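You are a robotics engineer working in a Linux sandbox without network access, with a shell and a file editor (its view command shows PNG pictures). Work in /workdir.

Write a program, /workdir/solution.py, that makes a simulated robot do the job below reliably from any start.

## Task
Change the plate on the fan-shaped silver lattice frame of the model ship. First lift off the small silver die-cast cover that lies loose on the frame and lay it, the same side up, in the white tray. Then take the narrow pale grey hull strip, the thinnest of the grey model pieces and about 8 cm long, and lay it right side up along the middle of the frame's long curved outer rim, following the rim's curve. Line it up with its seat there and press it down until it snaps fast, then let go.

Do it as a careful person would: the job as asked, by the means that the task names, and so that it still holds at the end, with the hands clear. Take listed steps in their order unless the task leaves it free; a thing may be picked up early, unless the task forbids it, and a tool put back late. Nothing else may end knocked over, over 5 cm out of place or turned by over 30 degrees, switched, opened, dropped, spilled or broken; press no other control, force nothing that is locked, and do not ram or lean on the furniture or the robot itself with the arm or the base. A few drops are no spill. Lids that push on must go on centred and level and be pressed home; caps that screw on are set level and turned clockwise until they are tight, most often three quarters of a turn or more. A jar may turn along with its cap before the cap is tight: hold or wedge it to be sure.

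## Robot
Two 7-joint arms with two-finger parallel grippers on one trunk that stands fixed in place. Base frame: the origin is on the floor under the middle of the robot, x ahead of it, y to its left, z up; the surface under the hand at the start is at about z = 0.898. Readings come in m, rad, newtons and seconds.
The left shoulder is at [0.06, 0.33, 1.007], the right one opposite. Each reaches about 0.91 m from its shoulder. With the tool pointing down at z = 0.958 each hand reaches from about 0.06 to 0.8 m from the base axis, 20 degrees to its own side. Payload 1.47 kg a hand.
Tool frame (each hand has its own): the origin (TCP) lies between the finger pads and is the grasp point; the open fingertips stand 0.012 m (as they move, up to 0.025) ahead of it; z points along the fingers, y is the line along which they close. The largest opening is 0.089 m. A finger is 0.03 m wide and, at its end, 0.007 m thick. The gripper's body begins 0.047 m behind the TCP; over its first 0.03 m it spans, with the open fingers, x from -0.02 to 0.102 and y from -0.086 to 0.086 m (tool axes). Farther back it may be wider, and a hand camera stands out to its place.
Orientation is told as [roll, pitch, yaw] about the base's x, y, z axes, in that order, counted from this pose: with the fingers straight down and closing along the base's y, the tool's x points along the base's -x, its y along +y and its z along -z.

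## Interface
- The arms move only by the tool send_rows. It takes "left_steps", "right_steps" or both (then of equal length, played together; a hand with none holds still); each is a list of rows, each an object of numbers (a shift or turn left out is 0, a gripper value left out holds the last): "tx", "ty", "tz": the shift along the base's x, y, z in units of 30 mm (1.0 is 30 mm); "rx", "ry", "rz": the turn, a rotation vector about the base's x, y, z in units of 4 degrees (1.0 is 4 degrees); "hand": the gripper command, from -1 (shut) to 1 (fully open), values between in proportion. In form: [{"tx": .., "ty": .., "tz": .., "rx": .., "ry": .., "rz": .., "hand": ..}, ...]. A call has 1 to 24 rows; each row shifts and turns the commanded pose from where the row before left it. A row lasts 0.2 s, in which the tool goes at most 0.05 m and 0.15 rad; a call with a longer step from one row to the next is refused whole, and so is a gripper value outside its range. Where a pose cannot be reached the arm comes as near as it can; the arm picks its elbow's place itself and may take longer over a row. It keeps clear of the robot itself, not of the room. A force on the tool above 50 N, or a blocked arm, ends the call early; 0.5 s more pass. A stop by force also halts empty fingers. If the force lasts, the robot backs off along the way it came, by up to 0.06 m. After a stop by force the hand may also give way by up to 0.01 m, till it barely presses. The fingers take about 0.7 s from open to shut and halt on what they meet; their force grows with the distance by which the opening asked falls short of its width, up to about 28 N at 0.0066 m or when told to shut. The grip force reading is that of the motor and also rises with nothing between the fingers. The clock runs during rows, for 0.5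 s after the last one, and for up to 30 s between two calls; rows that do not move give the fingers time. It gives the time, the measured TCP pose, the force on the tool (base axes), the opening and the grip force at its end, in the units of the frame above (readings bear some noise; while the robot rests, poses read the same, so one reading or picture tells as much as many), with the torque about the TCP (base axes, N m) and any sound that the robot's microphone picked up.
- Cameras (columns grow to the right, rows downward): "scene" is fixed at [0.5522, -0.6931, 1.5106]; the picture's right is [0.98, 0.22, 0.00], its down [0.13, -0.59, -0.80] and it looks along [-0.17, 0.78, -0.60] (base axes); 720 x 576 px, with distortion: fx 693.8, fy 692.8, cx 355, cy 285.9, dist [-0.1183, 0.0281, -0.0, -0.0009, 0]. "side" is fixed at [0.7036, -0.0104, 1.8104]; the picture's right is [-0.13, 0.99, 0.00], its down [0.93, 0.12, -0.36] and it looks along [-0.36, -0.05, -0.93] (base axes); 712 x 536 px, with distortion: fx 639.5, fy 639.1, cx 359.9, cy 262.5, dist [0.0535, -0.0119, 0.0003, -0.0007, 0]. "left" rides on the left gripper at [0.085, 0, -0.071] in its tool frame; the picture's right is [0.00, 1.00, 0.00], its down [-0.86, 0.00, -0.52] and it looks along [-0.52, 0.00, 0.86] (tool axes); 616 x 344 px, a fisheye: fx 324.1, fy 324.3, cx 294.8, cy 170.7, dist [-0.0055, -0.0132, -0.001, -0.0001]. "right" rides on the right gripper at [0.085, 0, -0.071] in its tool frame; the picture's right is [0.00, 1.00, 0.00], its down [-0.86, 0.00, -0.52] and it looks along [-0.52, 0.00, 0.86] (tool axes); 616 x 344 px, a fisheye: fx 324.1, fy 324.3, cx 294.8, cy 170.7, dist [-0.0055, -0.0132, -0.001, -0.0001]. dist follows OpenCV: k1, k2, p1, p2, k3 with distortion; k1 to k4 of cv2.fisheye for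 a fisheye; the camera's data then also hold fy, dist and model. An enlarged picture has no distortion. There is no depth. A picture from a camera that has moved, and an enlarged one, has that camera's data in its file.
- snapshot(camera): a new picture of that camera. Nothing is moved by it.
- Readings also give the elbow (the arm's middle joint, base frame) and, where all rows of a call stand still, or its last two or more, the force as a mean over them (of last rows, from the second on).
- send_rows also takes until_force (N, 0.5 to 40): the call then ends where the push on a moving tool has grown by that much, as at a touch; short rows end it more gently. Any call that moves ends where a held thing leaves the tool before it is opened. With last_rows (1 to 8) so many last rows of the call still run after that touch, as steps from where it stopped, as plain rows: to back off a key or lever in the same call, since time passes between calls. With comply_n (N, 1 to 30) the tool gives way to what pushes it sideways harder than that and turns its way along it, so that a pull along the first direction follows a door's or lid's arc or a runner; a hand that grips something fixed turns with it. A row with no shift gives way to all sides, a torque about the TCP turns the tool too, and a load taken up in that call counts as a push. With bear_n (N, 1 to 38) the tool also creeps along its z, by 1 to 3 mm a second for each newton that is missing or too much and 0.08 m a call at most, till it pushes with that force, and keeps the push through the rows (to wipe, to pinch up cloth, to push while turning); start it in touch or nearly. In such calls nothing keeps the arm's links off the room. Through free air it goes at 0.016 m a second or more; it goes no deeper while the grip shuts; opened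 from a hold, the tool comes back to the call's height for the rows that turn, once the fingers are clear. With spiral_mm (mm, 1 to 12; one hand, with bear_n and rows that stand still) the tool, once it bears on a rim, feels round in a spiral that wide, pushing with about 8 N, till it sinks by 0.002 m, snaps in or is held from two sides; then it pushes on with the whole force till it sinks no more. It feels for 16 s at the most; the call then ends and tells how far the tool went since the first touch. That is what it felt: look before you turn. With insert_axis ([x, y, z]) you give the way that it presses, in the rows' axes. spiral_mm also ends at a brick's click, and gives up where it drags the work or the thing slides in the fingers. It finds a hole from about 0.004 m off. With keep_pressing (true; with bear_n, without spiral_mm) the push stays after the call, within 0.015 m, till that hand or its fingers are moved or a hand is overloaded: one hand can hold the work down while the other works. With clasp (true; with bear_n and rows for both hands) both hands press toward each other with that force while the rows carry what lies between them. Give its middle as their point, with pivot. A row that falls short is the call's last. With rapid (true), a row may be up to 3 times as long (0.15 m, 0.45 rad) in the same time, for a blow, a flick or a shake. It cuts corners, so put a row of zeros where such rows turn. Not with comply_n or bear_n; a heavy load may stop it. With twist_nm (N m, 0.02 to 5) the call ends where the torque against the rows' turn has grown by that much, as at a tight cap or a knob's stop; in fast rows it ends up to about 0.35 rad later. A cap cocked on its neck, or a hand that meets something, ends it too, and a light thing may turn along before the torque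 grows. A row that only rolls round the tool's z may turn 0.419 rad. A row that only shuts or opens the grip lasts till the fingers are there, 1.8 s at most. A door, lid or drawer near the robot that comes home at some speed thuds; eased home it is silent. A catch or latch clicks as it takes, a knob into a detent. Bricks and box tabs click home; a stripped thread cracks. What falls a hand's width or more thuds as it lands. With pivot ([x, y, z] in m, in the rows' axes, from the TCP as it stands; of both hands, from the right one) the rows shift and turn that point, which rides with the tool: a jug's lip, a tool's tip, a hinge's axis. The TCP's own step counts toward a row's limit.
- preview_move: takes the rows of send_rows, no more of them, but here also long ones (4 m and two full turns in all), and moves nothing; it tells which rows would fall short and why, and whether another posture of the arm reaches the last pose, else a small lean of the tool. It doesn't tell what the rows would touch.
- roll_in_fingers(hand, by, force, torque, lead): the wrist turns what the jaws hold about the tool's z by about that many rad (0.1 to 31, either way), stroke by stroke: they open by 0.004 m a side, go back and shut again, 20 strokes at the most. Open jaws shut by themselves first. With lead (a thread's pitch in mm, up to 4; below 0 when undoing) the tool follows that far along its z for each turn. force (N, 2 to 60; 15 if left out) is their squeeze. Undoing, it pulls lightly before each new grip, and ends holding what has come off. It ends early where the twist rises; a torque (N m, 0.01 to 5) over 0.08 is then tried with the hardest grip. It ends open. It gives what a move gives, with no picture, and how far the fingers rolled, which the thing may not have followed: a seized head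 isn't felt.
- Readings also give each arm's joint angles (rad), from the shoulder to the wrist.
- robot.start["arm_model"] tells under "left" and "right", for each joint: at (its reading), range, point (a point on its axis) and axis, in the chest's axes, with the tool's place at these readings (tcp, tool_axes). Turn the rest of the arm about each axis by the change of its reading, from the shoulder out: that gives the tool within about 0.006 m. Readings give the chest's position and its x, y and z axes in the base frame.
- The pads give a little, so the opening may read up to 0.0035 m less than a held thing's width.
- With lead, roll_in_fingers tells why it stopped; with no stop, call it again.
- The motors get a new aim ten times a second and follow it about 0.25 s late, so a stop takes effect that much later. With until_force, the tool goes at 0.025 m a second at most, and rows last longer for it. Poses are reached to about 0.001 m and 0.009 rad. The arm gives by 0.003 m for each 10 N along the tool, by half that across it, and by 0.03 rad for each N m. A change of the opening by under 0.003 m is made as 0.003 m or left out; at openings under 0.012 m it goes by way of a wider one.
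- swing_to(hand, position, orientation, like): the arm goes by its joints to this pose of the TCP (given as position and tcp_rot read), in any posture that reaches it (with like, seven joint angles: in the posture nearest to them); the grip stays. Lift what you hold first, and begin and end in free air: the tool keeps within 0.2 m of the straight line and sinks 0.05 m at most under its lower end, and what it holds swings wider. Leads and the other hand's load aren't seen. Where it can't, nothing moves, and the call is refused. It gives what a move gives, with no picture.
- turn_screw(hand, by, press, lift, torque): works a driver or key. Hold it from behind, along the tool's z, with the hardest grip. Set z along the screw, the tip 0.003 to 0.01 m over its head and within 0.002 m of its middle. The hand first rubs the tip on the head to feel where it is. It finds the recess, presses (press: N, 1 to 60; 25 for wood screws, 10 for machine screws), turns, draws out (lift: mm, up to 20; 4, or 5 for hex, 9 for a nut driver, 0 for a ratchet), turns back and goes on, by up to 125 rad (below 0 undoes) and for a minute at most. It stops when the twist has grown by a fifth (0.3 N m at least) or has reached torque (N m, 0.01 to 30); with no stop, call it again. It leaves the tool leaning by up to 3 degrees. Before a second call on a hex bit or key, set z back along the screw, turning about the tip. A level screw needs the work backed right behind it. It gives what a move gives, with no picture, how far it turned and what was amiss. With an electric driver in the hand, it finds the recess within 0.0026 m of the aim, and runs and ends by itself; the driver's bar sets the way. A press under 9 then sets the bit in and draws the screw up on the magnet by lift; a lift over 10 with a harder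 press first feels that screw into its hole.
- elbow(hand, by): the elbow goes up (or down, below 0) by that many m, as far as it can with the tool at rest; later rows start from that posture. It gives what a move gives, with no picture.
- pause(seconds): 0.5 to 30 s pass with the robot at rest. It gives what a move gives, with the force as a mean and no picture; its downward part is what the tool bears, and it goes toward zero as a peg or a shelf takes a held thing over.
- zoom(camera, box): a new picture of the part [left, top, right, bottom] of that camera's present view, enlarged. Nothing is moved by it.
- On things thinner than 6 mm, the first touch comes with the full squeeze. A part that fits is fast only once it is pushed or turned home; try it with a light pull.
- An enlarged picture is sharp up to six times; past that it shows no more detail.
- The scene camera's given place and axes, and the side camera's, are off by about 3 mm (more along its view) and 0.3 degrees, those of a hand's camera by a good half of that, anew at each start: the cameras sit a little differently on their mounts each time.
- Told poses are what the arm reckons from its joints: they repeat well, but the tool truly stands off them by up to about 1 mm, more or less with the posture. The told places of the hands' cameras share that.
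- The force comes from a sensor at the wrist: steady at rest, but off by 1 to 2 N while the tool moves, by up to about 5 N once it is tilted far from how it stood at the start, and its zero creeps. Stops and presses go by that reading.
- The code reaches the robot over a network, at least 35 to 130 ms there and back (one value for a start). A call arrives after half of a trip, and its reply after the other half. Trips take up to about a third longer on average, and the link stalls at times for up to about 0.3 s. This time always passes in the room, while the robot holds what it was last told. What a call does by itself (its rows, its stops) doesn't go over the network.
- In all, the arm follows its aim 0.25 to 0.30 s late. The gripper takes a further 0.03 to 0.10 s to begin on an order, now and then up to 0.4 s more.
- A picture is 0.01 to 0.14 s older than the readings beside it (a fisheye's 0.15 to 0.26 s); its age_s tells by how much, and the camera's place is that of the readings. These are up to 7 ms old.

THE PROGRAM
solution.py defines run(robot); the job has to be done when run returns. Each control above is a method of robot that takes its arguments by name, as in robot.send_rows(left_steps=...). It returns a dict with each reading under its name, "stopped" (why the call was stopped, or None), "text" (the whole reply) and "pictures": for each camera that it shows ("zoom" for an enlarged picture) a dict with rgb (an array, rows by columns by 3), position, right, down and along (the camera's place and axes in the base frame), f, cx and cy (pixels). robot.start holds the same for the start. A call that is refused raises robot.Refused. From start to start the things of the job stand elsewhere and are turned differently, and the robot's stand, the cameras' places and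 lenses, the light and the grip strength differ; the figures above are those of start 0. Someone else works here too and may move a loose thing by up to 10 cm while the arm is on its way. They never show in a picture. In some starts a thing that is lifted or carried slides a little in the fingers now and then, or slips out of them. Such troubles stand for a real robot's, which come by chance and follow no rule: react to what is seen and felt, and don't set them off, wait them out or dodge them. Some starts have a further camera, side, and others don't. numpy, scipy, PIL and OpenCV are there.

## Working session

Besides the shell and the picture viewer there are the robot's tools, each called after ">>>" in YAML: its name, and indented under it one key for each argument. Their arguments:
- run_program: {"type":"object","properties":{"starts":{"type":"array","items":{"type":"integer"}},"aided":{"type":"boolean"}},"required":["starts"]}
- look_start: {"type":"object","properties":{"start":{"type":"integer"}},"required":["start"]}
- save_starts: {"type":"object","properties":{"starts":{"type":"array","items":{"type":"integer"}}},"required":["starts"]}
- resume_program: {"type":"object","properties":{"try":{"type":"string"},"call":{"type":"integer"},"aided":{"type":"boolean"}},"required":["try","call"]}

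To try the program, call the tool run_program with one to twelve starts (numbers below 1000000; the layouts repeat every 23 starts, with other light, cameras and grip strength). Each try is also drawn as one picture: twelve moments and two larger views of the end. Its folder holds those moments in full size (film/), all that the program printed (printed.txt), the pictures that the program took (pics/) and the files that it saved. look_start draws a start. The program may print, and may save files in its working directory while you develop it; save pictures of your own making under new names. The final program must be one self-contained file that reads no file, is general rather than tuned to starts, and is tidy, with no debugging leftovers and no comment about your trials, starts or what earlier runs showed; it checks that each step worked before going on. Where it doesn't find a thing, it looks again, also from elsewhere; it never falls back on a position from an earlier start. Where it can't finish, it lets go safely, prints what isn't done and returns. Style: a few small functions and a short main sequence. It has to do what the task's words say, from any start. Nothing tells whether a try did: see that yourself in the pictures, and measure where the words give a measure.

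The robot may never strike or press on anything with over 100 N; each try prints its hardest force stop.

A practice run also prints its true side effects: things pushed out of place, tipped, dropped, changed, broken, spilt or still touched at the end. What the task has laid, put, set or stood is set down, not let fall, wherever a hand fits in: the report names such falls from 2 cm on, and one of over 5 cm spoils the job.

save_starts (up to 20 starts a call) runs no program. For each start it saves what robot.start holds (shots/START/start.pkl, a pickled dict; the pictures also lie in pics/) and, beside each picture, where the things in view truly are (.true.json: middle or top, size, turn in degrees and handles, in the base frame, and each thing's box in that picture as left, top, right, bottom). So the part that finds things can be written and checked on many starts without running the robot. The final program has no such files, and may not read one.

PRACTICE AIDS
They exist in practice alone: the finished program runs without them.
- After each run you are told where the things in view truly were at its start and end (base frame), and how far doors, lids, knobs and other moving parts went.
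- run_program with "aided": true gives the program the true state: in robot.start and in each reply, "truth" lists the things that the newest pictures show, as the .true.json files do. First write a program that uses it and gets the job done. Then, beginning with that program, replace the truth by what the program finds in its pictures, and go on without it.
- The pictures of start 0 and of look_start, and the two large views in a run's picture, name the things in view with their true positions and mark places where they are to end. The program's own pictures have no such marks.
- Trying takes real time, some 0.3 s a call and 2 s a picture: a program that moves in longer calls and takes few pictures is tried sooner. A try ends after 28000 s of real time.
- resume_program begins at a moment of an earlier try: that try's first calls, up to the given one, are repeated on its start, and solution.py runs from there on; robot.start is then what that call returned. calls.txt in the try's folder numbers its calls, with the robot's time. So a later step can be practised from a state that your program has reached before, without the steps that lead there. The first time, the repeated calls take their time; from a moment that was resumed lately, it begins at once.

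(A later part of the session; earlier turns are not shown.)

>>> run_program:
  starts: [1,22,95,79,80,103,106,72,27,16,73,5]
  aided: true

```text
start 1: the program ran to its end; ended at 116 s after 82 calls; force stops 0; side effects: none; picture: runs/094_start1/film.png
truly, at the start (base frame, m): die-cast hull cover middle [0.513, -0.051, 0.912], turned -90.0 degrees; parts tray top [0.72, 0.0, 0.903], turned -90.0 degrees; metal ship frame middle [0.482, -0.05, 0.903], turned -90.0 degrees; narrow hull strip middle [0.449, 0.198, 0.899], turned -90.0 degrees; starboard frame screw middle [0.401, -0.094, 0.913], turned to -0.0 degrees (shut 0.0, open 3240.0); phone middle [0.695, 0.293, 0.906], turned -96.0 degrees; tweezers middle [0.696, 0.13, 0.905], turned -21.0 degrees; tweezers leg middle [0.691, 0.138, 0.905], turned to -0.0 degrees (shut 0.0, open 5.0); strip of black tape middle [0.649, -0.161, 0.9], turned -90.0 degrees; cable clip middle [0.657, 0.405, 0.906], turned -62.0 degrees; remote number 9 key middle [0.751, 0.21, 0.917], slid to -0.0 (shut 0.0, open 0.001); remote number 8 key middle [0.754, 0.22, 0.917], slid to -0.0 (shut 0.0, open 0.001); remote number 7 key middle [0.757, 0.231, 0.917], slid to -0.0 (shut 0.0, open 0.001); remote number 6 key middle [0.761, 0.207, 0.917], slid to -0.0 (shut 0.0, open 0.001); remote number 5 key middle [0.764, 0.217, 0.917], slid to -0.0 (shut 0.0, open 0.001); remote number 4 key middle [0.767, 0.227, 0.917], slid to -0.0 (shut 0.0, open 0.001)
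truly, at the end (base frame, m): die-cast hull cover middle [0.713, -0.001, 0.909], turned -93.0 degrees; parts tray top [0.72, 0.0, 0.903], turned -90.0 degrees; metal ship frame middle [0.481, -0.05, 0.903], turned -90.0 degrees; bridge deck middle [0.448, 0.713, 0.907], turned -90.0 degrees; model holder stand middle [0.66, -0.442, 0.93], turned -90.0 degrees; pipette middle [0.643, 0.508, 0.905], turned 8.0 degrees; black pigment tub middle [0.634, -0.589, 0.922], turned -90.0 degrees; white charging plug middle [0.627, 0.569, 0.9], turned 180.0 degrees; cable clip middle [0.657, 0.405, 0.906], turned -62.0 degrees; work light key middle [0.673, 0.543, 0.936], slid to -0.0 (shut 0.0, open 0.001); mixing cup middle [0.681, 0.49, 0.92], turned -50.0 degrees; starboard frame screw middle [0.401, -0.094, 0.913], turned to 0.0 degrees (shut 0.0, open 3240.0); hand drill grip middle [0.697, -0.441, 0.914], turned -86.0 degrees
truly, parts that move: starboard frame screw turns from 0 (shut) to 3240 (open) degrees: -0 at the start, -0 to -0 on the way, 0 at the end; tweezers leg turns from 0 (shut) to 5 (open) degrees: -0 at the start, -0 to -0 on the way, -0 at the end; remote number 9 key slides from 0 (shut) to 1 (open) mm: -0 at the start, -0 to -0 on the way, -0 at the end; remote number 8 key slides from 0 (shut) to 1 (open) mm: -0 at the start, -0 to -0 on the way, -0 at the end; remote number 7 key slides from 0 (shut) to 1 (open) mm: -0 at the start, -0 to -0 on the way, -0 at the end; remote number 6 key slides from 0 (shut) to 1 (open) mm: -0 at the start, -0 to -0 on the way, -0 at the end; remote number 5 key slides from 0 (shut) to 1 (open) mm: -0 at the start, -0 to -0 on the way, -0 at the end; remote number 4 key slides from 0 (shut) to 1 (open) mm: -0 at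 the start, -0 to -0 on the way, -0 at the end
slips 0 short 0

start 22: the program ran to its end; ended at 346 s after 228 calls; force stops 0; side effects: none; picture: runs/094_start22/film.png
truly, at the start (base frame, m): die-cast hull cover middle [0.471, -0.208, 0.912], turned -90.0 degrees; parts tray top [0.72, -0.05, 0.903], turned -90.0 degrees; metal ship frame middle [0.44, -0.207, 0.903], turned -90.0 degrees; narrow hull strip middle [0.449, 0.148, 0.899], turned -90.0 degrees; strip of black tape middle [0.649, -0.211, 0.9], turned -90.0 degrees; computer mouse middle [0.711, -0.337, 0.918], turned -78.0 degrees; model holder stand middle [0.66, -0.492, 0.93], turned -90.0 degrees; nipper handle middle [0.711, -0.227, 0.904], turned to -0.0 degrees (shut 0.0, open 16.0); pink sanding stick middle [0.701, -0.435, 0.902], turned -28.0 degrees; tweezers middle [0.696, 0.08, 0.905], turned -21.0 degrees; tweezers leg middle [0.691, 0.088, 0.905], turned to -0.0 degrees (shut 0.0, open 5.0); window insert middle [0.734, -0.388, 0.901], turned -40.0 degrees; hand drill grip middle [0.697, -0.491, 0.914], turned -86.0 degrees; sprue nippers middle [0.757, -0.23, 0.904], turned -106.0 degrees; short sanding stick middle [0.727, -0.43, 0.901], turned -33.0 degrees; window insert middle [0.743, -0.398, 0.901], turned -28.0 degrees
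truly, at the end (base frame, m): die-cast hull cover middle [0.716, -0.048, 0.909], turned -92.0 degrees; parts tray top [0.72, -0.05, 0.903], turned -90.0 degrees; metal ship frame middle [0.439, -0.207, 0.903], turned -90.0 degrees; bridge deck middle [0.448, 0.663, 0.907], turned -90.0 degrees; model holder stand middle [0.66, -0.492, 0.93], turned -90.0 degrees; narrow hull strip middle [0.525, -0.209, 0.909], turned -90.0 degrees; pipette middle [0.643, 0.458, 0.905], turned 8.0 degrees; white charging plug middle [0.627, 0.519, 0.9], turned 180.0 degrees; work light key middle [0.673, 0.493, 0.936], slid to -0.0 (shut 0.0, open 0.001); cable clip middle [0.657, 0.355, 0.906], turned -62.0 degrees; mixing cup middle [0.681, 0.44, 0.92], turned -50.0 degrees; black pigment tub middle [0.634, -0.639, 0.922], turned -90.0 degrees; camera record key middle [0.683, 0.595, 0.949], slid to -0.0 (shut 0.0, open 0.001); water bottle cap middle [0.45, 0.86, 1.051], turned -90.0 degrees; pocket work light middle [0.693, 0.488, 0.915], turned -90.0 degrees; hand drill grip middle [0.697, -0.491, 0.914], turned -86.0 degrees
truly, parts that move: nipper handle turns from 0 (shut) to 16 (open) degrees: -0 at the start, -0 to -0 on the way, -0 at the end; tweezers leg turns from 0 (shut) to 5 (open) degrees: -0 at the start, -0 to -0 on the way, -0 at the end; work light key slides from 0 (shut) to 1 (open) mm: -0 at the start, -0 to -0 on the way, -0 at the end; camera record key slides from 0 (shut) to 1 (open) mm: -0 at the start, -0 to -0 on the way, -0 at the end; port frame screw turns from 0 (shut) to 3240 (open) degrees: -0 at the start, -0 to -0 on the way, 0 at the end; starboard frame screw turns from 0 (shut) to 3240 (open) degrees: -0 at the start, -0 to -0 on the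 way, 0 at the end; torch button slides from 0 (shut) to 2 (open) mm: -0 at the start, -0 to -0 on the way, -0 at the end; remote channel down key slides from 0 (shut) to 1 (open) mm: -0 at the start, -0 to -0 on the way, -0 at the end
slips 2 short 0

start 95: the program ran to its end; ended at 116 s after 81 calls; force stops 0; side effects: none; picture: runs/094_start95/film.png
truly, at the start (base frame, m): die-cast hull cover middle [0.511, -0.101, 0.912], turned -90.0 degrees; parts tray top [0.72, -0.05, 0.903], turned -90.0 degrees; metal ship frame middle [0.48, -0.1, 0.903], turned -90.0 degrees; narrow hull strip middle [0.449, 0.148, 0.899], turned -90.0 degrees; strip of black tape middle [0.649, -0.211, 0.9], turned -90.0 degrees; tweezers middle [0.696, 0.08, 0.905], turned -21.0 degrees; tweezers leg middle [0.691, 0.088, 0.905], turned to -0.0 degrees (shut 0.0, open 5.0); phone middle [0.695, 0.243, 0.906], turned -96.0 degrees; nipper handle middle [0.711, -0.227, 0.904], turned to -0.0 degrees (shut 0.0, open 16.0); remote number 9 key middle [0.751, 0.16, 0.917], slid to -0.0 (shut 0.0, open 0.001); parts tray middle [0.72, -0.05, 0.91], turned -90.0 degrees; remote number 8 key middle [0.754, 0.17, 0.917], slid to -0.0 (shut 0.0, open 0.001); cable clip middle [0.657, 0.355, 0.906], turned -62.0 degrees; measuring cup middle [0.764, 0.11, 0.916], turned -90.0 degrees; remote number 6 key middle [0.761, 0.157, 0.917], slid to -0.0 (shut 0.0, open 0.001); remote number 7 key middle [0.757, 0.181, 0.917], slid to -0.0 (shut 0.0, open 0.001)
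truly, at the end (base frame, m): die-cast hull cover middle [0.714, -0.048, 0.909], turned -93.0 degrees; parts tray top [0.72, -0.05, 0.903], turned -90.0 degrees; metal ship frame middle [0.48, -0.1, 0.903], turned -90.0 degrees; bridge deck middle [0.448, 0.663, 0.907], turned -90.0 degrees; model holder stand middle [0.66, -0.492, 0.93], turned -90.0 degrees; pipette middle [0.643, 0.458, 0.905], turned 8.0 degrees; white charging plug middle [0.627, 0.519, 0.9], turned 180.0 degrees; work light key middle [0.673, 0.493, 0.936], slid to -0.0 (shut 0.0, open 0.001); cable clip middle [0.657, 0.355, 0.906], turned -62.0 degrees; mixing cup middle [0.681, 0.44, 0.92], turned -50.0 degrees; black pigment tub middle [0.634, -0.639, 0.922], turned -90.0 degrees; water bottle cap middle [0.45, 0.86, 1.051], turned -90.0 degrees; pocket work light middle [0.693, 0.488, 0.915], turned -90.0 degrees; hand drill grip middle [0.697, -0.491, 0.914], turned -86.0 degrees
truly, parts that move: tweezers leg turns from 0 (shut) to 5 (open) degrees: -0 at the start, -0 to -0 on the way, -0 at the end; nipper handle turns from 0 (shut) to 16 (open) degrees: -0 at the start, -0 to -0 on the way, -0 at the end; remote number 9 key slides from 0 (shut) to 1 (open) mm: -0 at the start, -0 to -0 on the way, -0 at the end; remote number 8 key slides from 0 (shut) to 1 (open) mm: -0 at the start, -0 to -0 on the way, -0 at the end; remote number 6 key slides from 0 (shut) to 1 (open) mm: -0 at the start, -0 to -0 on the way, -0 at the end; remote number 7 key slides from 0 (shut) to 1 (open) mm: -0 at the start, -0 to -0 on the way, -0 at the end; work light key slides from 0 (shut) to 1 (open) mm: -0 at the start, -0 to -0 on the way, -0 at the end; port frame screw turns from 0 (shut) to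 3240 (open) degrees: -0 at the start, -0 to -0 on the way, 0 at the end
slips 0 short 0

start 79: the program ran to its end; ended at 2273 s after 1700 calls; force stops 0; side effects: none; picture: runs/094_start79/film.png
truly, at the start (base frame, m): die-cast hull cover middle [0.458, -0.051, 0.912], turned -90.0 degrees; parts tray top [0.67, 0.0, 0.903], turned -90.0 degrees; metal ship frame middle [0.427, -0.05, 0.903], turned -90.0 degrees; narrow hull strip middle [0.399, 0.198, 0.899], turned -90.0 degrees; strip of black tape middle [0.599, -0.161, 0.9], turned -90.0 degrees; nipper handle middle [0.661, -0.177, 0.904], turned to -0.0 degrees (shut 0.0, open 16.0); tweezers middle [0.646, 0.13, 0.905], turned -21.0 degrees; parts tray middle [0.67, 0.0, 0.91], turned -90.0 degrees; tweezers leg middle [0.641, 0.138, 0.905], turned to -0.0 degrees (shut 0.0, open 5.0); computer mouse middle [0.661, -0.287, 0.918], turned -78.0 degrees; phone middle [0.645, 0.293, 0.906], turned -96.0 degrees; sprue nippers middle [0.707, -0.18, 0.904], turned -106.0 degrees; cable clip middle [0.607, 0.405, 0.906], turned -62.0 degrees; remote number 7 key middle [0.707, 0.231, 0.917], slid to -0.0 (shut 0.0, open 0.001); remote number 6 key middle [0.711, 0.207, 0.917], slid to -0.0 (shut 0.0, open 0.001); measuring cup middle [0.714, 0.16, 0.916], turned -90.0 degrees
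truly, at the end (base frame, m): die-cast hull cover middle [0.672, 0.003, 0.909], turned 89.0 degrees; parts tray top [0.67, 0.0, 0.903], turned -90.0 degrees; metal ship frame middle [0.428, -0.05, 0.903], turned -90.0 degrees; model holder stand middle [0.61, -0.442, 0.93], turned -90.0 degrees; pipette middle [0.593, 0.508, 0.905], turned 8.0 degrees; bridge deck middle [0.398, 0.713, 0.907], turned -90.0 degrees; black pigment tub middle [0.584, -0.589, 0.922], turned -90.0 degrees; cable clip middle [0.607, 0.405, 0.906], turned -62.0 degrees; white charging plug middle [0.577, 0.569, 0.9], turned 180.0 degrees; work light key middle [0.623, 0.543, 0.936], slid to -0.0 (shut 0.0, open 0.001); mixing cup middle [0.631, 0.49, 0.92], turned -50.0 degrees; hand drill grip middle [0.647, -0.441, 0.914], turned -86.0 degrees; pocket work light middle [0.643, 0.538, 0.915], turned -90.0 degrees; lamp remote key middle [0.663, 0.443, 0.922], slid to -0.0 (shut 0.0, open 0.001); work light dimmer key middle [0.667, 0.543, 0.936], slid to -0.0 (shut 0.0, open 0.001); pink sanding stick middle [0.651, -0.385, 0.902], turned -28.0 degrees
truly, parts that move: nipper handle turns from 0 (shut) to 16 (open) degrees: -0 at the start, -0 to -0 on the way, -0 at the end; tweezers leg turns from 0 (shut) to 5 (open) degrees: -0 at the start, -0 to -0 on the way, -0 at the end; remote number 7 key slides from 0 (shut) to 1 (open) mm: -0 at the start, -0 to -0 on the way, -0 at the end; remote number 6 key slides from 0 (shut) to 1 (open) mm: -0 at the start, -0 to -0 on the way, -0 at the end; remote number 5 key slides from 0 (shut) to 1 (open) mm: -0 at the start, -0 to -0 on the way, -0 at the end; starboard frame screw turns from 0 (shut) to 3240 (open) degrees: -0 at the start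, -0 to -0 on the way, 0 at the end; port frame screw turns from 0 (shut) to 3240 (open) degrees: -0 at the start, -0 to -0 on the way, 0 at the end; lamp remote key slides from 0 (shut) to 1 (open) mm: -0 at the start, -0 to -0 on the way, -0 at the end
slips 3 short 0

start 80: the program ran to its end; ended at 340 s after 227 calls; force stops 0; side effects: none; picture: runs/094_start80/film.png
truly, at the start (base frame, m): die-cast hull cover middle [0.421, -0.169, 0.912], turned -90.0 degrees; parts tray top [0.67, -0.05, 0.903], turned -90.0 degrees; metal ship frame middle [0.39, -0.168, 0.903], turned -90.0 degrees; starboard frame screw middle [0.309, -0.212, 0.913], turned to -0.0 degrees (shut 0.0, open 3240.0); port frame screw middle [0.309, -0.124, 0.913], turned to -0.0 degrees (shut 0.0, open 3240.0); strip of black tape middle [0.599, -0.211, 0.9], turned -90.0 degrees; narrow hull strip middle [0.399, 0.148, 0.899], turned -90.0 degrees; computer mouse middle [0.661, -0.337, 0.918], turned -78.0 degrees; nipper handle middle [0.661, -0.227, 0.904], turned to -0.0 degrees (shut 0.0, open 16.0); model holder stand middle [0.61, -0.492, 0.93], turned -90.0 degrees; window insert middle [0.649, -0.402, 0.901], turned -19.0 degrees; window insert middle [0.659, -0.403, 0.901], turned -7.0 degrees; pink sanding stick middle [0.651, -0.435, 0.902], turned -28.0 degrees; window insert middle [0.669, -0.408, 0.901], turned -63.0 degrees; window insert middle [0.676, -0.398, 0.901], turned -86.0 degrees; window insert middle [0.684, -0.388, 0.901], turned -40.0 degrees
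truly, at the end (base frame, m): die-cast hull cover middle [0.667, -0.049, 0.909], turned -91.0 degrees; parts tray top [0.67, -0.05, 0.903], turned -90.0 degrees; metal ship frame middle [0.389, -0.168, 0.903], turned -90.0 degrees; bridge deck middle [0.398, 0.663, 0.907], turned -90.0 degrees; starboard frame screw middle [0.309, -0.212, 0.913], turned to 0.0 degrees (shut 0.0, open 3240.0); model holder stand middle [0.61, -0.492, 0.93], turned -90.0 degrees; pipette middle [0.593, 0.458, 0.905], turned 8.0 degrees; white charging plug middle [0.577, 0.519, 0.9], turned 180.0 degrees; work light key middle [0.623, 0.493, 0.936], slid to -0.0 (shut 0.0, open 0.001); mixing cup middle [0.631, 0.44, 0.92], turned -50.0 degrees; cable clip middle [0.607, 0.355, 0.906], turned -62.0 degrees; black pigment tub middle [0.584, -0.639, 0.922], turned -90.0 degrees; pocket work light middle [0.643, 0.488, 0.915], turned -90.0 degrees; hand drill grip middle [0.647, -0.491, 0.914], turned -86.0 degrees; narrow hull strip middle [0.475, -0.17, 0.909], turned -90.0 degrees; work light dimmer key middle [0.667, 0.493, 0.936], slid to -0.0 (shut 0.0, open 0.001)
truly, parts that move: starboard frame screw turns from 0 (shut) to 3240 (open) degrees: -0 at the start, -0 to -0 on the way, 0 at the end; port frame screw turns from 0 (shut) to 3240 (open) degrees: -0 at the start, -0 to -0 on the way, 0 at the end; nipper handle turns from 0 (shut) to 16 (open) degrees: -0 at the start, -0 to -0 on the way, -0 at the end; work light key slides from 0 (shut) to 1 (open) mm: -0 at the start, -0 to -0 on the way, -0 at the end; tweezers leg turns from 0 (shut) to 5 (open) degrees: -0 at the start, -0 to -0 on the way, -0 at the end; work light dimmer key slides from 0 (shut) to 1 (open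) mm: -0 at the start, -0 to -0 on the way, -0 at the end; remote number 9 key slides from 0 (shut) to 1 (open) mm: -0 at the start, -0 to -0 on the way, -0 at the end; remote number 8 key slides from 0 (shut) to 1 (open) mm: -0 at the start, -0 to -0 on the way, -0 at the end
slips 4 short 1

start 103: the program ran to its end; ended at 147 s after 116 calls; force stops 0; side effects: none; picture: runs/094_start103/film.png
truly, at the start (base frame, m): die-cast hull cover middle [0.421, -0.169, 0.912], turned -90.0 degrees; parts tray top [0.67, -0.05, 0.903], turned -90.0 degrees; metal ship frame middle [0.39, -0.168, 0.903], turned -90.0 degrees; narrow hull strip middle [0.399, 0.148, 0.899], turned -90.0 degrees; tweezers middle [0.646, 0.08, 0.905], turned -21.0 degrees; tweezers leg middle [0.641, 0.088, 0.905], turned to -0.0 degrees (shut 0.0, open 5.0); strip of black tape middle [0.599, -0.211, 0.9], turned -90.0 degrees; phone middle [0.645, 0.243, 0.906], turned -96.0 degrees; parts tray middle [0.67, -0.05, 0.91], turned -90.0 degrees; remote number 9 key middle [0.701, 0.16, 0.917], slid to -0.0 (shut 0.0, open 0.001); measuring cup middle [0.714, 0.11, 0.916], turned -90.0 degrees; remote number 8 key middle [0.704, 0.17, 0.917], slid to -0.0 (shut 0.0, open 0.001); remote number 6 key middle [0.711, 0.157, 0.917], slid to -0.0 (shut 0.0, open 0.001); remote number 5 key middle [0.714, 0.167, 0.917], slid to -0.0 (shut 0.0, open 0.001); wooden stick middle [0.723, 0.127, 0.911], turned 141.0 degrees; remote number 3 key middle [0.721, 0.154, 0.917], slid to -0.0 (shut 0.0, open 0.001)
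truly, at the end (base frame, m): die-cast hull cover middle [0.669, -0.042, 0.909], turned -96.0 degrees; parts tray top [0.67, -0.05, 0.903], turned -90.0 degrees; metal ship frame middle [0.39, -0.168, 0.903], turned -90.0 degrees; bridge deck middle [0.398, 0.663, 0.907], turned -90.0 degrees; starboard frame screw middle [0.309, -0.212, 0.913], turned to 0.0 degrees (shut 0.0, open 3240.0); model holder stand middle [0.61, -0.492, 0.93], turned -90.0 degrees; pipette middle [0.593, 0.458, 0.905], turned 8.0 degrees; white charging plug middle [0.577, 0.519, 0.9], turned 180.0 degrees; work light key middle [0.623, 0.493, 0.936], slid to -0.0 (shut 0.0, open 0.001); mixing cup middle [0.631, 0.44, 0.92], turned -50.0 degrees; cable clip middle [0.607, 0.355, 0.906], turned -62.0 degrees; black pigment tub middle [0.584, -0.639, 0.922], turned -90.0 degrees; pocket work light middle [0.643, 0.488, 0.915], turned -90.0 degrees; hand drill grip middle [0.647, -0.491, 0.914], turned -86.0 degrees; narrow hull strip middle [0.476, -0.17, 0.909], turned -90.0 degrees; pink sanding stick middle [0.651, -0.435, 0.902], turned -28.0 degrees
truly, parts that move: tweezers leg turns from 0 (shut) to 5 (open) degrees: -0 at the start, -0 to -0 on the way, -0 at the end; remote number 9 key slides from 0 (shut) to 1 (open) mm: -0 at the start, -0 to -0 on the way, -0 at the end; remote number 8 key slides from 0 (shut) to 1 (open) mm: -0 at the start, -0 to -0 on the way, -0 at the end; remote number 6 key slides from 0 (shut) to 1 (open) mm: -0 at the start, -0 to -0 on the way, -0 at the end; remote number 5 key slides from 0 (shut) to 1 (open) mm: -0 at the start, -0 to -0 on the way, -0 at the end; remote number 3 key slides from 0 (shut) to 1 (open) mm: -0 at the start, -0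 to -0 on the way, -0 at the end; work light key slides from 0 (shut) to 1 (open) mm: -0 at the start, -0 to -0 on the way, -0 at the end; nipper handle turns from 0 (shut) to 16 (open) degrees: -0 at the start, -0 to -0 on the way, -0 at the end
slips 2 short 0

start 106: the program ran to its end; ended at 107 s after 76 calls; force stops 0; side effects: none; picture: runs/094_start106/film.png
truly, at the start (base frame, m): die-cast hull cover middle [0.427, -0.101, 0.912], turned -90.0 degrees; parts tray top [0.72, -0.05, 0.903], turned -90.0 degrees; metal ship frame middle [0.396, -0.1, 0.903], turned -90.0 degrees; starboard frame screw middle [0.315, -0.144, 0.913], turned to -0.0 degrees (shut 0.0, open 3240.0); narrow hull strip middle [0.449, 0.148, 0.899], turned -90.0 degrees; strip of black tape middle [0.649, -0.211, 0.9], turned -90.0 degrees; tweezers middle [0.696, 0.08, 0.905], turned -21.0 degrees; tweezers leg middle [0.691, 0.088, 0.905], turned to -0.0 degrees (shut 0.0, open 5.0); phone middle [0.695, 0.243, 0.906], turned -96.0 degrees; nipper handle middle [0.711, -0.227, 0.904], turned to -0.0 degrees (shut 0.0, open 16.0); parts tray middle [0.72, -0.05, 0.91], turned -90.0 degrees; cable clip middle [0.657, 0.355, 0.906], turned -62.0 degrees; measuring cup middle [0.764, 0.11, 0.916], turned -90.0 degrees
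truly, at the end (base frame, m): die-cast hull cover middle [0.716, -0.045, 0.909], turned -92.0 degrees; parts tray top [0.72, -0.05, 0.903], turned -90.0 degrees; metal ship frame middle [0.396, -0.1, 0.903], turned -90.0 degrees; starboard frame screw middle [0.315, -0.144, 0.913], turned to 0.0 degrees (shut 0.0, open 3240.0); model holder stand middle [0.66, -0.492, 0.93], turned -90.0 degrees; pipette middle [0.643, 0.458, 0.905], turned 8.0 degrees; white charging plug middle [0.627, 0.519, 0.9], turned 180.0 degrees; work light key middle [0.673, 0.493, 0.936], slid to -0.0 (shut 0.0, open 0.001); cable clip middle [0.657, 0.355, 0.906], turned -62.0 degrees; mixing cup middle [0.681, 0.44, 0.92], turned -50.0 degrees; black pigment tub middle [0.634, -0.639, 0.922], turned -90.0 degrees; pocket work light middle [0.693, 0.488, 0.915], turned -90.0 degrees; hand drill grip middle [0.697, -0.491, 0.914], turned -86.0 degrees
truly, parts that move: starboard frame screw turns from 0 (shut) to 3240 (open) degrees: -0 at the start, -0 to -0 on the way, 0 at the end; tweezers leg turns from 0 (shut) to 5 (open) degrees: -0 at the start, -0 to -0 on the way, -0 at the end; nipper handle turns from 0 (shut) to 16 (open) degrees: -0 at the start, -0 to -0 on the way, -0 at the end; work light key slides from 0 (shut) to 1 (open) mm: -0 at the start, -0 to -0 on the way, -0 at the end; port frame screw turns from 0 (shut) to 3240 (open) degrees: -0 at the start, -0 to -0 on the way, 0 at the end; remote number 9 key slides from 0 (shut) to 1 (open) mm: -0 at the start, -0 to -0 on the way, -0 at the end; remote number 8 key slides from 0 (shut) to 1 (open) mm: -0 at the start, -0 to -0 on the way, -0 at the end; remote number 7 key slides from 0 (shut) to 1 (open) mm: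 -0 at the start, -0 to -0 on the way, -0 at the end
slips 0 short 0

start 72: the program ran to its end; ended at 138 s after 101 calls; force stops 0; side effects: none; picture: runs/094_start72/film.png
truly, at the start (base frame, m): die-cast hull cover middle [0.511, -0.101, 0.912], turned -90.0 degrees; parts tray top [0.72, -0.05, 0.903], turned -90.0 degrees; metal ship frame middle [0.48, -0.1, 0.903], turned -90.0 degrees; narrow hull strip middle [0.449, 0.148, 0.899], turned -90.0 degrees; strip of black tape middle [0.649, -0.211, 0.9], turned -90.0 degrees; tweezers middle [0.696, 0.08, 0.905], turned -21.0 degrees; tweezers leg middle [0.691, 0.088, 0.905], turned to -0.0 degrees (shut 0.0, open 5.0); phone middle [0.695, 0.243, 0.906], turned -96.0 degrees; cable clip middle [0.657, 0.355, 0.906], turned -62.0 degrees; nipper handle middle [0.711, -0.227, 0.904], turned to -0.0 degrees (shut 0.0, open 16.0); remote number 9 key middle [0.751, 0.16, 0.917], slid to -0.0 (shut 0.0, open 0.001); remote number 8 key middle [0.754, 0.17, 0.917], slid to -0.0 (shut 0.0, open 0.001); remote number 7 key middle [0.757, 0.181, 0.917], slid to -0.0 (shut 0.0, open 0.001); parts tray middle [0.72, -0.05, 0.91], turned -90.0 degrees; remote number 6 key middle [0.761, 0.157, 0.917], slid to -0.0 (shut 0.0, open 0.001)
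truly, at the end (base frame, m): die-cast hull cover middle [0.72, -0.05, 0.909], turned 90.0 degrees; parts tray top [0.72, -0.05, 0.903], turned -90.0 degrees; metal ship frame middle [0.48, -0.1, 0.903], turned -90.0 degrees; bridge deck middle [0.448, 0.663, 0.907], turned -90.0 degrees; model holder stand middle [0.66, -0.492, 0.93], turned -90.0 degrees; pipette middle [0.643, 0.458, 0.905], turned 8.0 degrees; white charging plug middle [0.627, 0.519, 0.9], turned 180.0 degrees; work light key middle [0.673, 0.493, 0.936], slid to -0.0 (shut 0.0, open 0.001); cable clip middle [0.657, 0.355, 0.906], turned -62.0 degrees; mixing cup middle [0.681, 0.44, 0.92], turned -50.0 degrees; black pigment tub middle [0.634, -0.639, 0.922], turned -90.0 degrees; water bottle cap middle [0.45, 0.86, 1.051], turned -90.0 degrees; pocket work light middle [0.693, 0.488, 0.915], turned -90.0 degrees; hand drill grip middle [0.697, -0.491, 0.914], turned -86.0 degrees
truly, parts that move: tweezers leg turns from 0 (shut) to 5 (open) degrees: -0 at the start, -0 to -0 on the way, -0 at the end; nipper handle turns from 0 (shut) to 16 (open) degrees: -0 at the start, -0 to -0 on the way, -0 at the end; remote number 9 key slides from 0 (shut) to 1 (open) mm: -0 at the start, -0 to -0 on the way, -0 at the end; remote number 8 key slides from 0 (shut) to 1 (open) mm: -0 at the start, -0 to -0 on the way, -0 at the end; remote number 7 key slides from 0 (shut) to 1 (open) mm: -0 at the start, -0 to -0 on the way, -0 at the end; remote number 6 key slides from 0 (shut) to 1 (open) mm: -0 at the start, -0 to -0 on the way, -0 at the end; work light key slides from 0 (shut) to 1 (open) mm: -0 at the start, -0 to -0 on the way, -0 at the end; port frame screw turns from 0 (shut) to 3240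 (open) degrees: -0 at the start, -0 to -0 on the way, 0 at the end
slips 1 short 0

start 27: the program ran to its end; ended at 213 s after 148 calls; force stops 0; side effects: none; picture: runs/094_start27/film.png
truly, at the start (base frame, m): die-cast hull cover middle [0.421, -0.161, 0.912], turned -90.0 degrees; parts tray top [0.67, 0.0, 0.903], turned -90.0 degrees; metal ship frame middle [0.39, -0.16, 0.903], turned -90.0 degrees; narrow hull strip middle [0.399, 0.198, 0.899], turned -90.0 degrees; strip of black tape middle [0.599, -0.161, 0.9], turned -90.0 degrees; tweezers middle [0.646, 0.13, 0.905], turned -21.0 degrees; tweezers leg middle [0.641, 0.138, 0.905], turned to -0.0 degrees (shut 0.0, open 5.0); computer mouse middle [0.661, -0.287, 0.918], turned -78.0 degrees; phone middle [0.645, 0.293, 0.906], turned -96.0 degrees; nipper handle middle [0.661, -0.177, 0.904], turned to -0.0 degrees (shut 0.0, open 16.0); model holder stand middle [0.61, -0.442, 0.93], turned -90.0 degrees; remote number 9 key middle [0.701, 0.211, 0.917], slid to -0.0 (shut 0.0, open 0.001); parts tray middle [0.67, 0.0, 0.91], turned -90.0 degrees
truly, at the end (base frame, m): die-cast hull cover middle [0.673, 0.0, 0.909], turned 89.0 degrees; parts tray top [0.67, 0.0, 0.903], turned -90.0 degrees; metal ship frame middle [0.39, -0.16, 0.903], turned -90.0 degrees; model holder stand middle [0.61, -0.442, 0.93], turned -90.0 degrees; pipette middle [0.593, 0.508, 0.905], turned 8.0 degrees; bridge deck middle [0.398, 0.713, 0.907], turned -90.0 degrees; black pigment tub middle [0.584, -0.589, 0.922], turned -90.0 degrees; cable clip middle [0.607, 0.405, 0.906], turned -62.0 degrees; white charging plug middle [0.576, 0.569, 0.9], turned 180.0 degrees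; work light key middle [0.623, 0.543, 0.936], slid to -0.0 (shut 0.0, open 0.001); mixing cup middle [0.631, 0.491, 0.92], turned -50.0 degrees; hand drill grip middle [0.647, -0.441, 0.914], turned -86.0 degrees; pocket work light middle [0.643, 0.538, 0.915], turned -90.0 degrees; narrow hull strip middle [0.476, -0.162, 0.909], turned -90.0 degrees; port frame screw middle [0.309, -0.116, 0.913], turned to 0.0 degrees (shut 0.0, open 3240.0); pink sanding stick middle [0.651, -0.385, 0.902], turned -28.0 degrees
truly, parts that move: tweezers leg turns from 0 (shut) to 5 (open) degrees: -0 at the start, -0 to -0 on the way, -0 at the end; nipper handle turns from 0 (shut) to 16 (open) degrees: -0 at the start, -0 to -0 on the way, -0 at the end; remote number 9 key slides from 0 (shut) to 1 (open) mm: -0 at the start, -0 to -0 on the way, -0 at the end; starboard frame screw turns from 0 (shut) to 3240 (open) degrees: -0 at the start, -0 to -0 on the way, 0 at the end; port frame screw turns from 0 (shut) to 3240 (open) degrees: -0 at the start, -0 to -0 on the way, 0 at the end; remote number 6 key slides from 0 (shut) to 1 (open) mm: -0 at the start, -0 to -0 on the way, -0 at the end; remote channel down key slides from 0 (shut) to 1 (open) mm: -0 at the start, -0 to -0 on the way, -0 at the end; torch button slides from 0 (shut) to 2 (open) mm: -0 at the start, -0 to -0 on the way, -0 at the end
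slips 2 short 0

start 16: the program ran to its end; ended at 183 s after 140 calls; force stops 0; side effects: none; picture: runs/094_start16/film.png
truly, at the start (base frame, m): die-cast hull cover middle [0.421, -0.173, 0.912], turned -90.0 degrees; parts tray top [0.67, -0.05, 0.903], turned -90.0 degrees; metal ship frame middle [0.39, -0.172, 0.903], turned -90.0 degrees; narrow hull strip middle [0.399, 0.148, 0.899], turned -90.0 degrees; strip of black tape middle [0.599, -0.211, 0.9], turned -90.0 degrees; tweezers middle [0.646, 0.08, 0.905], turned -21.0 degrees; tweezers leg middle [0.641, 0.088, 0.905], turned to -0.0 degrees (shut 0.0, open 5.0); phone middle [0.645, 0.243, 0.906], turned -96.0 degrees; nipper handle middle [0.661, -0.227, 0.904], turned to -0.0 degrees (shut 0.0, open 16.0); remote number 9 key middle [0.701, 0.16, 0.917], slid to -0.0 (shut 0.0, open 0.001); computer mouse middle [0.661, -0.337, 0.918], turned -78.0 degrees; remote number 8 key middle [0.704, 0.17, 0.917], slid to -0.0 (shut 0.0, open 0.001); remote number 7 key middle [0.707, 0.181, 0.917], slid to -0.0 (shut 0.0, open 0.001); remote number 6 key middle [0.711, 0.157, 0.917], slid to -0.0 (shut 0.0, open 0.001); measuring cup middle [0.714, 0.11, 0.916], turned -90.0 degrees; remote number 5 key middle [0.714, 0.167, 0.917], slid to -0.0 (shut 0.0, open 0.001)
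truly, at the end (base frame, m): die-cast hull cover middle [0.678, -0.058, 0.909], turned 91.0 degrees; parts tray top [0.674, -0.049, 0.903], turned -89.0 degrees; metal ship frame middle [0.39, -0.172, 0.903], turned -90.0 degrees; bridge deck middle [0.398, 0.663, 0.907], turned -90.0 degrees; model holder stand middle [0.61, -0.492, 0.93], turned -90.0 degrees; pipette middle [0.593, 0.458, 0.905], turned 8.0 degrees; white charging plug middle [0.577, 0.519, 0.9], turned 180.0 degrees; work light key middle [0.623, 0.493, 0.936], slid to -0.0 (shut 0.0, open 0.001); mixing cup middle [0.631, 0.44, 0.92], turned -50.0 degrees; cable clip middle [0.607, 0.355, 0.906], turned -62.0 degrees; black pigment tub middle [0.584, -0.639, 0.922], turned -90.0 degrees; pocket work light middle [0.643, 0.488, 0.915], turned -90.0 degrees; narrow hull strip middle [0.476, -0.173, 0.909], turned -90.0 degrees; hand drill grip middle [0.647, -0.491, 0.914], turned -86.0 degrees; work light dimmer key middle [0.667, 0.493, 0.936], slid to -0.0 (shut 0.0, open 0.001); port frame screw middle [0.31, -0.128, 0.913], turned to 0.0 degrees (shut 0.0, open 3240.0)
truly, parts that move: tweezers leg turns from 0 (shut) to 5 (open) degrees: -0 at the start, -0 to -0 on the way, -0 at the end; nipper handle turns from 0 (shut) to 16 (open) degrees: -0 at the start, -0 to -0 on the way, -0 at the end; remote number 9 key slides from 0 (shut) to 1 (open) mm: -0 at the start, -0 to -0 on the way, -0 at the end; remote number 8 key slides from 0 (shut) to 1 (open) mm: -0 at the start, -0 to -0 on the way, -0 at the end; remote number 7 key slides from 0 (shut) to 1 (open) mm: -0 at the start, -0 to -0 on the way, -0 at the end; remote number 6 key slides from 0 (shut) to 1 (open) mm: -0 at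 the start, -0 to -0 on the way, -0 at the end; remote number 5 key slides from 0 (shut) to 1 (open) mm: -0 at the start, -0 to -0 on the way, -0 at the end; work light key slides from 0 (shut) to 1 (open) mm: -0 at the start, -0 to -0 on the way, -0 at the end
slips 3 short 0

start 73: the program ran to its end; ended at 363 s after 247 calls; force stops 0; side effects: none; picture: runs/094_start73/film.png
truly, at the start (base frame, m): die-cast hull cover middle [0.421, -0.161, 0.912], turned -90.0 degrees; parts tray top [0.67, 0.0, 0.903], turned -90.0 degrees; metal ship frame middle [0.39, -0.16, 0.903], turned -90.0 degrees; port frame screw middle [0.309, -0.116, 0.913], turned to -0.0 degrees (shut 0.0, open 3240.0); starboard frame screw middle [0.309, -0.204, 0.913], turned to -0.0 degrees (shut 0.0, open 3240.0); narrow hull strip middle [0.399, 0.198, 0.899], turned -90.0 degrees; strip of black tape middle [0.599, -0.161, 0.9], turned -90.0 degrees; tweezers middle [0.646, 0.13, 0.905], turned -21.0 degrees; tweezers leg middle [0.641, 0.138, 0.905], turned to -0.0 degrees (shut 0.0, open 5.0); nipper handle middle [0.661, -0.177, 0.904], turned to -0.0 degrees (shut 0.0, open 16.0); parts tray middle [0.67, 0.0, 0.91], turned -90.0 degrees; computer mouse middle [0.661, -0.287, 0.918], turned -78.0 degrees; phone middle [0.645, 0.293, 0.906], turned -96.0 degrees; remote number 9 key middle [0.701, 0.21, 0.917], slid to -0.0 (shut 0.0, open 0.001); measuring cup middle [0.714, 0.16, 0.916], turned -90.0 degrees; remote number 8 key middle [0.704, 0.22, 0.917], slid to -0.0 (shut 0.0, open 0.001)
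truly, at the end (base frame, m): die-cast hull cover middle [0.666, -0.001, 0.909], turned -92.0 degrees; parts tray top [0.67, 0.0, 0.903], turned -90.0 degrees; metal ship frame middle [0.388, -0.161, 0.903], turned -90.0 degrees; model holder stand middle [0.61, -0.442, 0.93], turned -90.0 degrees; pipette middle [0.593, 0.508, 0.905], turned 8.0 degrees; bridge deck middle [0.398, 0.713, 0.907], turned -90.0 degrees; black pigment tub middle [0.584, -0.589, 0.922], turned -90.0 degrees; cable clip middle [0.607, 0.405, 0.906], turned -62.0 degrees; white charging plug middle [0.577, 0.569, 0.9], turned 180.0 degrees; work light key middle [0.623, 0.543, 0.936], slid to -0.0 (shut 0.0, open 0.001); mixing cup middle [0.631, 0.49, 0.92], turned -50.0 degrees; hand drill grip middle [0.647, -0.441, 0.914], turned -86.0 degrees; pocket work light middle [0.643, 0.538, 0.915], turned -90.0 degrees; narrow hull strip middle [0.474, -0.163, 0.909], turned -90.0 degrees; lamp remote key middle [0.663, 0.443, 0.922], slid to -0.0 (shut 0.0, open 0.001); work light dimmer key middle [0.667, 0.543, 0.936], slid to -0.0 (shut 0.0, open 0.001)
truly, parts that move: port frame screw turns from 0 (shut) to 3240 (open) degrees: -0 at the start, -0 to -0 on the way, 0 at the end; starboard frame screw turns from 0 (shut) to 3240 (open) degrees: -0 at the start, -0 to -0 on the way, 0 at the end; tweezers leg turns from 0 (shut) to 5 (open) degrees: -0 at the start, -0 to -0 on the way, -0 at the end; nipper handle turns from 0 (shut) to 16 (open) degrees: -0 at the start, -0 to -0 on the way, -0 at the end; remote number 9 key slides from 0 (shut) to 1 (open) mm: -0 at the start, -0 to -0 on the way, -0 at the end; remote number 8 key slides from 0 (shut) to 1 (open) mm: -0 at the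 start, -0 to -0 on the way, -0 at the end; work light key slides from 0 (shut) to 1 (open) mm: -0 at the start, -0 to -0 on the way, -0 at the end; remote number 3 key slides from 0 (shut) to 1 (open) mm: -0 at the start, -0 to -0 on the way, -0 at the end
slips 3 short 0

start 5: the program ran to its end; ended at 136 s after 97 calls; force stops 0; side effects: none; picture: runs/094_start5/film.png
truly, at the start (base frame, m): die-cast hull cover middle [0.496, -0.051, 0.912], turned -90.0 degrees; parts tray top [0.67, 0.0, 0.903], turned -90.0 degrees; metal ship frame middle [0.465, -0.05, 0.903], turned -90.0 degrees; narrow hull strip middle [0.399, 0.198, 0.899], turned -90.0 degrees; strip of black tape middle [0.599, -0.161, 0.9], turned -90.0 degrees; tweezers middle [0.646, 0.13, 0.905], turned -21.0 degrees; tweezers leg middle [0.641, 0.138, 0.905], turned to -0.0 degrees (shut 0.0, open 5.0); nipper handle middle [0.661, -0.177, 0.904], turned to -0.0 degrees (shut 0.0, open 16.0); phone middle [0.645, 0.293, 0.906], turned -96.0 degrees; computer mouse middle [0.661, -0.287, 0.918], turned -78.0 degrees; parts tray middle [0.67, 0.0, 0.91], turned -90.0 degrees
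truly, at the end (base frame, m): die-cast hull cover middle [0.669, 0.0, 0.909], turned 89.0 degrees; parts tray top [0.67, 0.0, 0.903], turned -90.0 degrees; metal ship frame middle [0.465, -0.05, 0.903], turned -90.0 degrees; model holder stand middle [0.61, -0.442, 0.93], turned -90.0 degrees; pipette middle [0.593, 0.508, 0.905], turned 8.0 degrees; bridge deck middle [0.398, 0.713, 0.907], turned -90.0 degrees; black pigment tub middle [0.584, -0.589, 0.922], turned -90.0 degrees; cable clip middle [0.607, 0.405, 0.906], turned -62.0 degrees; white charging plug middle [0.577, 0.569, 0.9], turned 180.0 degrees; work light key middle [0.623, 0.543, 0.936], slid to -0.0 (shut 0.0, open 0.001); mixing cup middle [0.631, 0.49, 0.92], turned -50.0 degrees; hand drill grip middle [0.647, -0.441, 0.914], turned -86.0 degrees; pocket work light middle [0.643, 0.538, 0.915], turned -90.0 degrees; lamp remote key middle [0.663, 0.443, 0.922], slid to -0.0 (shut 0.0, open 0.001); work light dimmer key middle [0.667, 0.543, 0.936], slid to -0.0 (shut 0.0, open 0.001); pink sanding stick middle [0.651, -0.385, 0.902], turned -28.0 degrees
truly, parts that move: tweezers leg turns from 0 (shut) to 5 (open) degrees: -0 at the start, -0 to -0 on the way, -0 at the end; nipper handle turns from 0 (shut) to 16 (open) degrees: -0 at the start, -0 to -0 on the way, -0 at the end; work light key slides from 0 (shut) to 1 (open) mm: -0 at the start, -0 to -0 on the way, -0 at the end; lamp remote key slides from 0 (shut) to 1 (open) mm: -0 at the start, -0 to -0 on the way, -0 at the end; work light dimmer key slides from 0 (shut) to 1 (open) mm: -0 at the start, -0 to -0 on the way, -0 at the end; remote number 9 key slides from 0 (shut) to 1 (open) mm: -0 at the start, -0 to -0 on the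 way, -0 at the end; port frame screw turns from 0 (shut) to 3240 (open) degrees: -0 at the start, -0 to -0 on the way, 0 at the end; starboard frame screw turns from 0 (shut) to 3240 (open) degrees: -0 at the start, -0 to -0 on the way, 0 at the end
slips 0 short 0
```

```bash
cd /workdir && python3 dev/rounds.py $(cd runs; ls -d 094_*)
```

```text
094_start1 
51 L (449,198,1|-90,0) z-1 op9.5 12s snap 
end (567,-52,11|-90,0)
094_start103 LOST 
65 R (399,148,1|-90,0) z-1 op9.6 LOST 4s 
87 R (424,125,1|-94,0) z-1 op9.6 12s snap 
end (476,-170,11|-90,0)
094_start106 
48 L (449,148,1|-90,0) z-0 op9.5 11s snap 
end (482,-102,11|-90,0)
094_start16 LOST LOST 
95 R (399,148,1|-90,0) z-0 op9.7 LOST 3s 
116 R (413,148,1|-85,0) z0 op9.7 12s snap 
end (476,-173,11|-90,0)
094_start22 
58 R (449,148,1|-90,0) z0 op9.5 LOST 4s 
103 R (451,80,1|-83,178) z0 op9.2 13s 
117 LP (416,-118,10|114,166) z4 op8.5 11s 
140 R (448,126,1|-94,0) z0 op9.5 LOST 5s 
162 R (470,61,1|-94,178) z0 op9.2 12s 
176 LP (409,-118,10|113,178) z4 op8.5 12s 
199 R (448,130,1|-95,0) z0 op9.5 12s snap 
end (525,-209,11|-90,0)
094_start27 LOST 
102 R (399,198,1|-90,0) z-0 op9.5 LOST 5s 
124 R (377,142,1|-90,0) z-0 op9.5 12s snap 
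end (476,-162,11|-90,0)
094_start5 
71 L (399,198,1|-90,0) z-0 op9.6 13s snap 
end (551,-52,11|-89,0)
094_start72 LOST 
73 R (449,148,1|-90,0) z-1 op9.5 12s snap 
end (566,-102,11|-90,0)
094_start73 
52 R (399,198,1|-90,0) z-0 op9.6 LOST 6s 
74 R (431,-28,9|-78,12) z-1 op9.2 11s 
123 R (387,173,1|-86,178) z-0 op8.4 LOST 5s 
145 R (376,127,1|-108,178) z-1 op9.2 11s 
159 LP (365,-75,9|114,167) z4 op8.0 LOST 4s 
183 R (384,46,1|105,178) z-1 op9.2 9s 
196 LP (359,-75,10|114,166) z5 op8.0 11s 
219 R (394,179,1|-97,0) z-0 op9.6 12s snap 
end (474,-163,11|-90,0)
094_start79 
53 L (399,198,1|-90,0) z-0 op9.6 LOST 4s 
75 L (428,141,1|-94,178) z-0 op9.2 LOST 6s 
1537 L (410,84,1|-19,0) z-0 op9.6 LOST 6s 
1559 L (401,166,1|41,178) z-0 op9.2 9s 
1572 LP (404,33,11|119,176) z5 op7.6 10s 
1593 L (411,191,1|-93,0) z-0 op9.6 12s 
1621 L (513,-52,12|-89,0) z9 op9.2 15s 
1676 L (413,184,1|-90,0) z-0 op9.6 12s snap 
end (514,-51,11|-90,0)
094_start80 
52 R (399,148,1|-90,0) z0 op9.7 LOST 7s 
74 R (450,-175,9|-88,166) z-0 op8.4 LOST 4s 
96 R (444,-137,10|-89,176) z9 op6.7 14s 
119 R (404,118,1|-90,178) z0 op9.2 12s 
133 LP (364,-83,10|113,177) z4 op8.1 11s 
156 R (404,138,1|-93,0) z-0 op9.7 LOST 6s 
178 R (423,-7,6|-95,13) z0 op9.7 LOST 5s 
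200 R (408,36,1|-105,0) z0 op9.7 11s snap 
end (475,-170,11|-90,0)
094_start95 
52 R (449,148,1|-90,0) z-0 op9.5 12s snap 
end (566,-102,11|-90,0)
```

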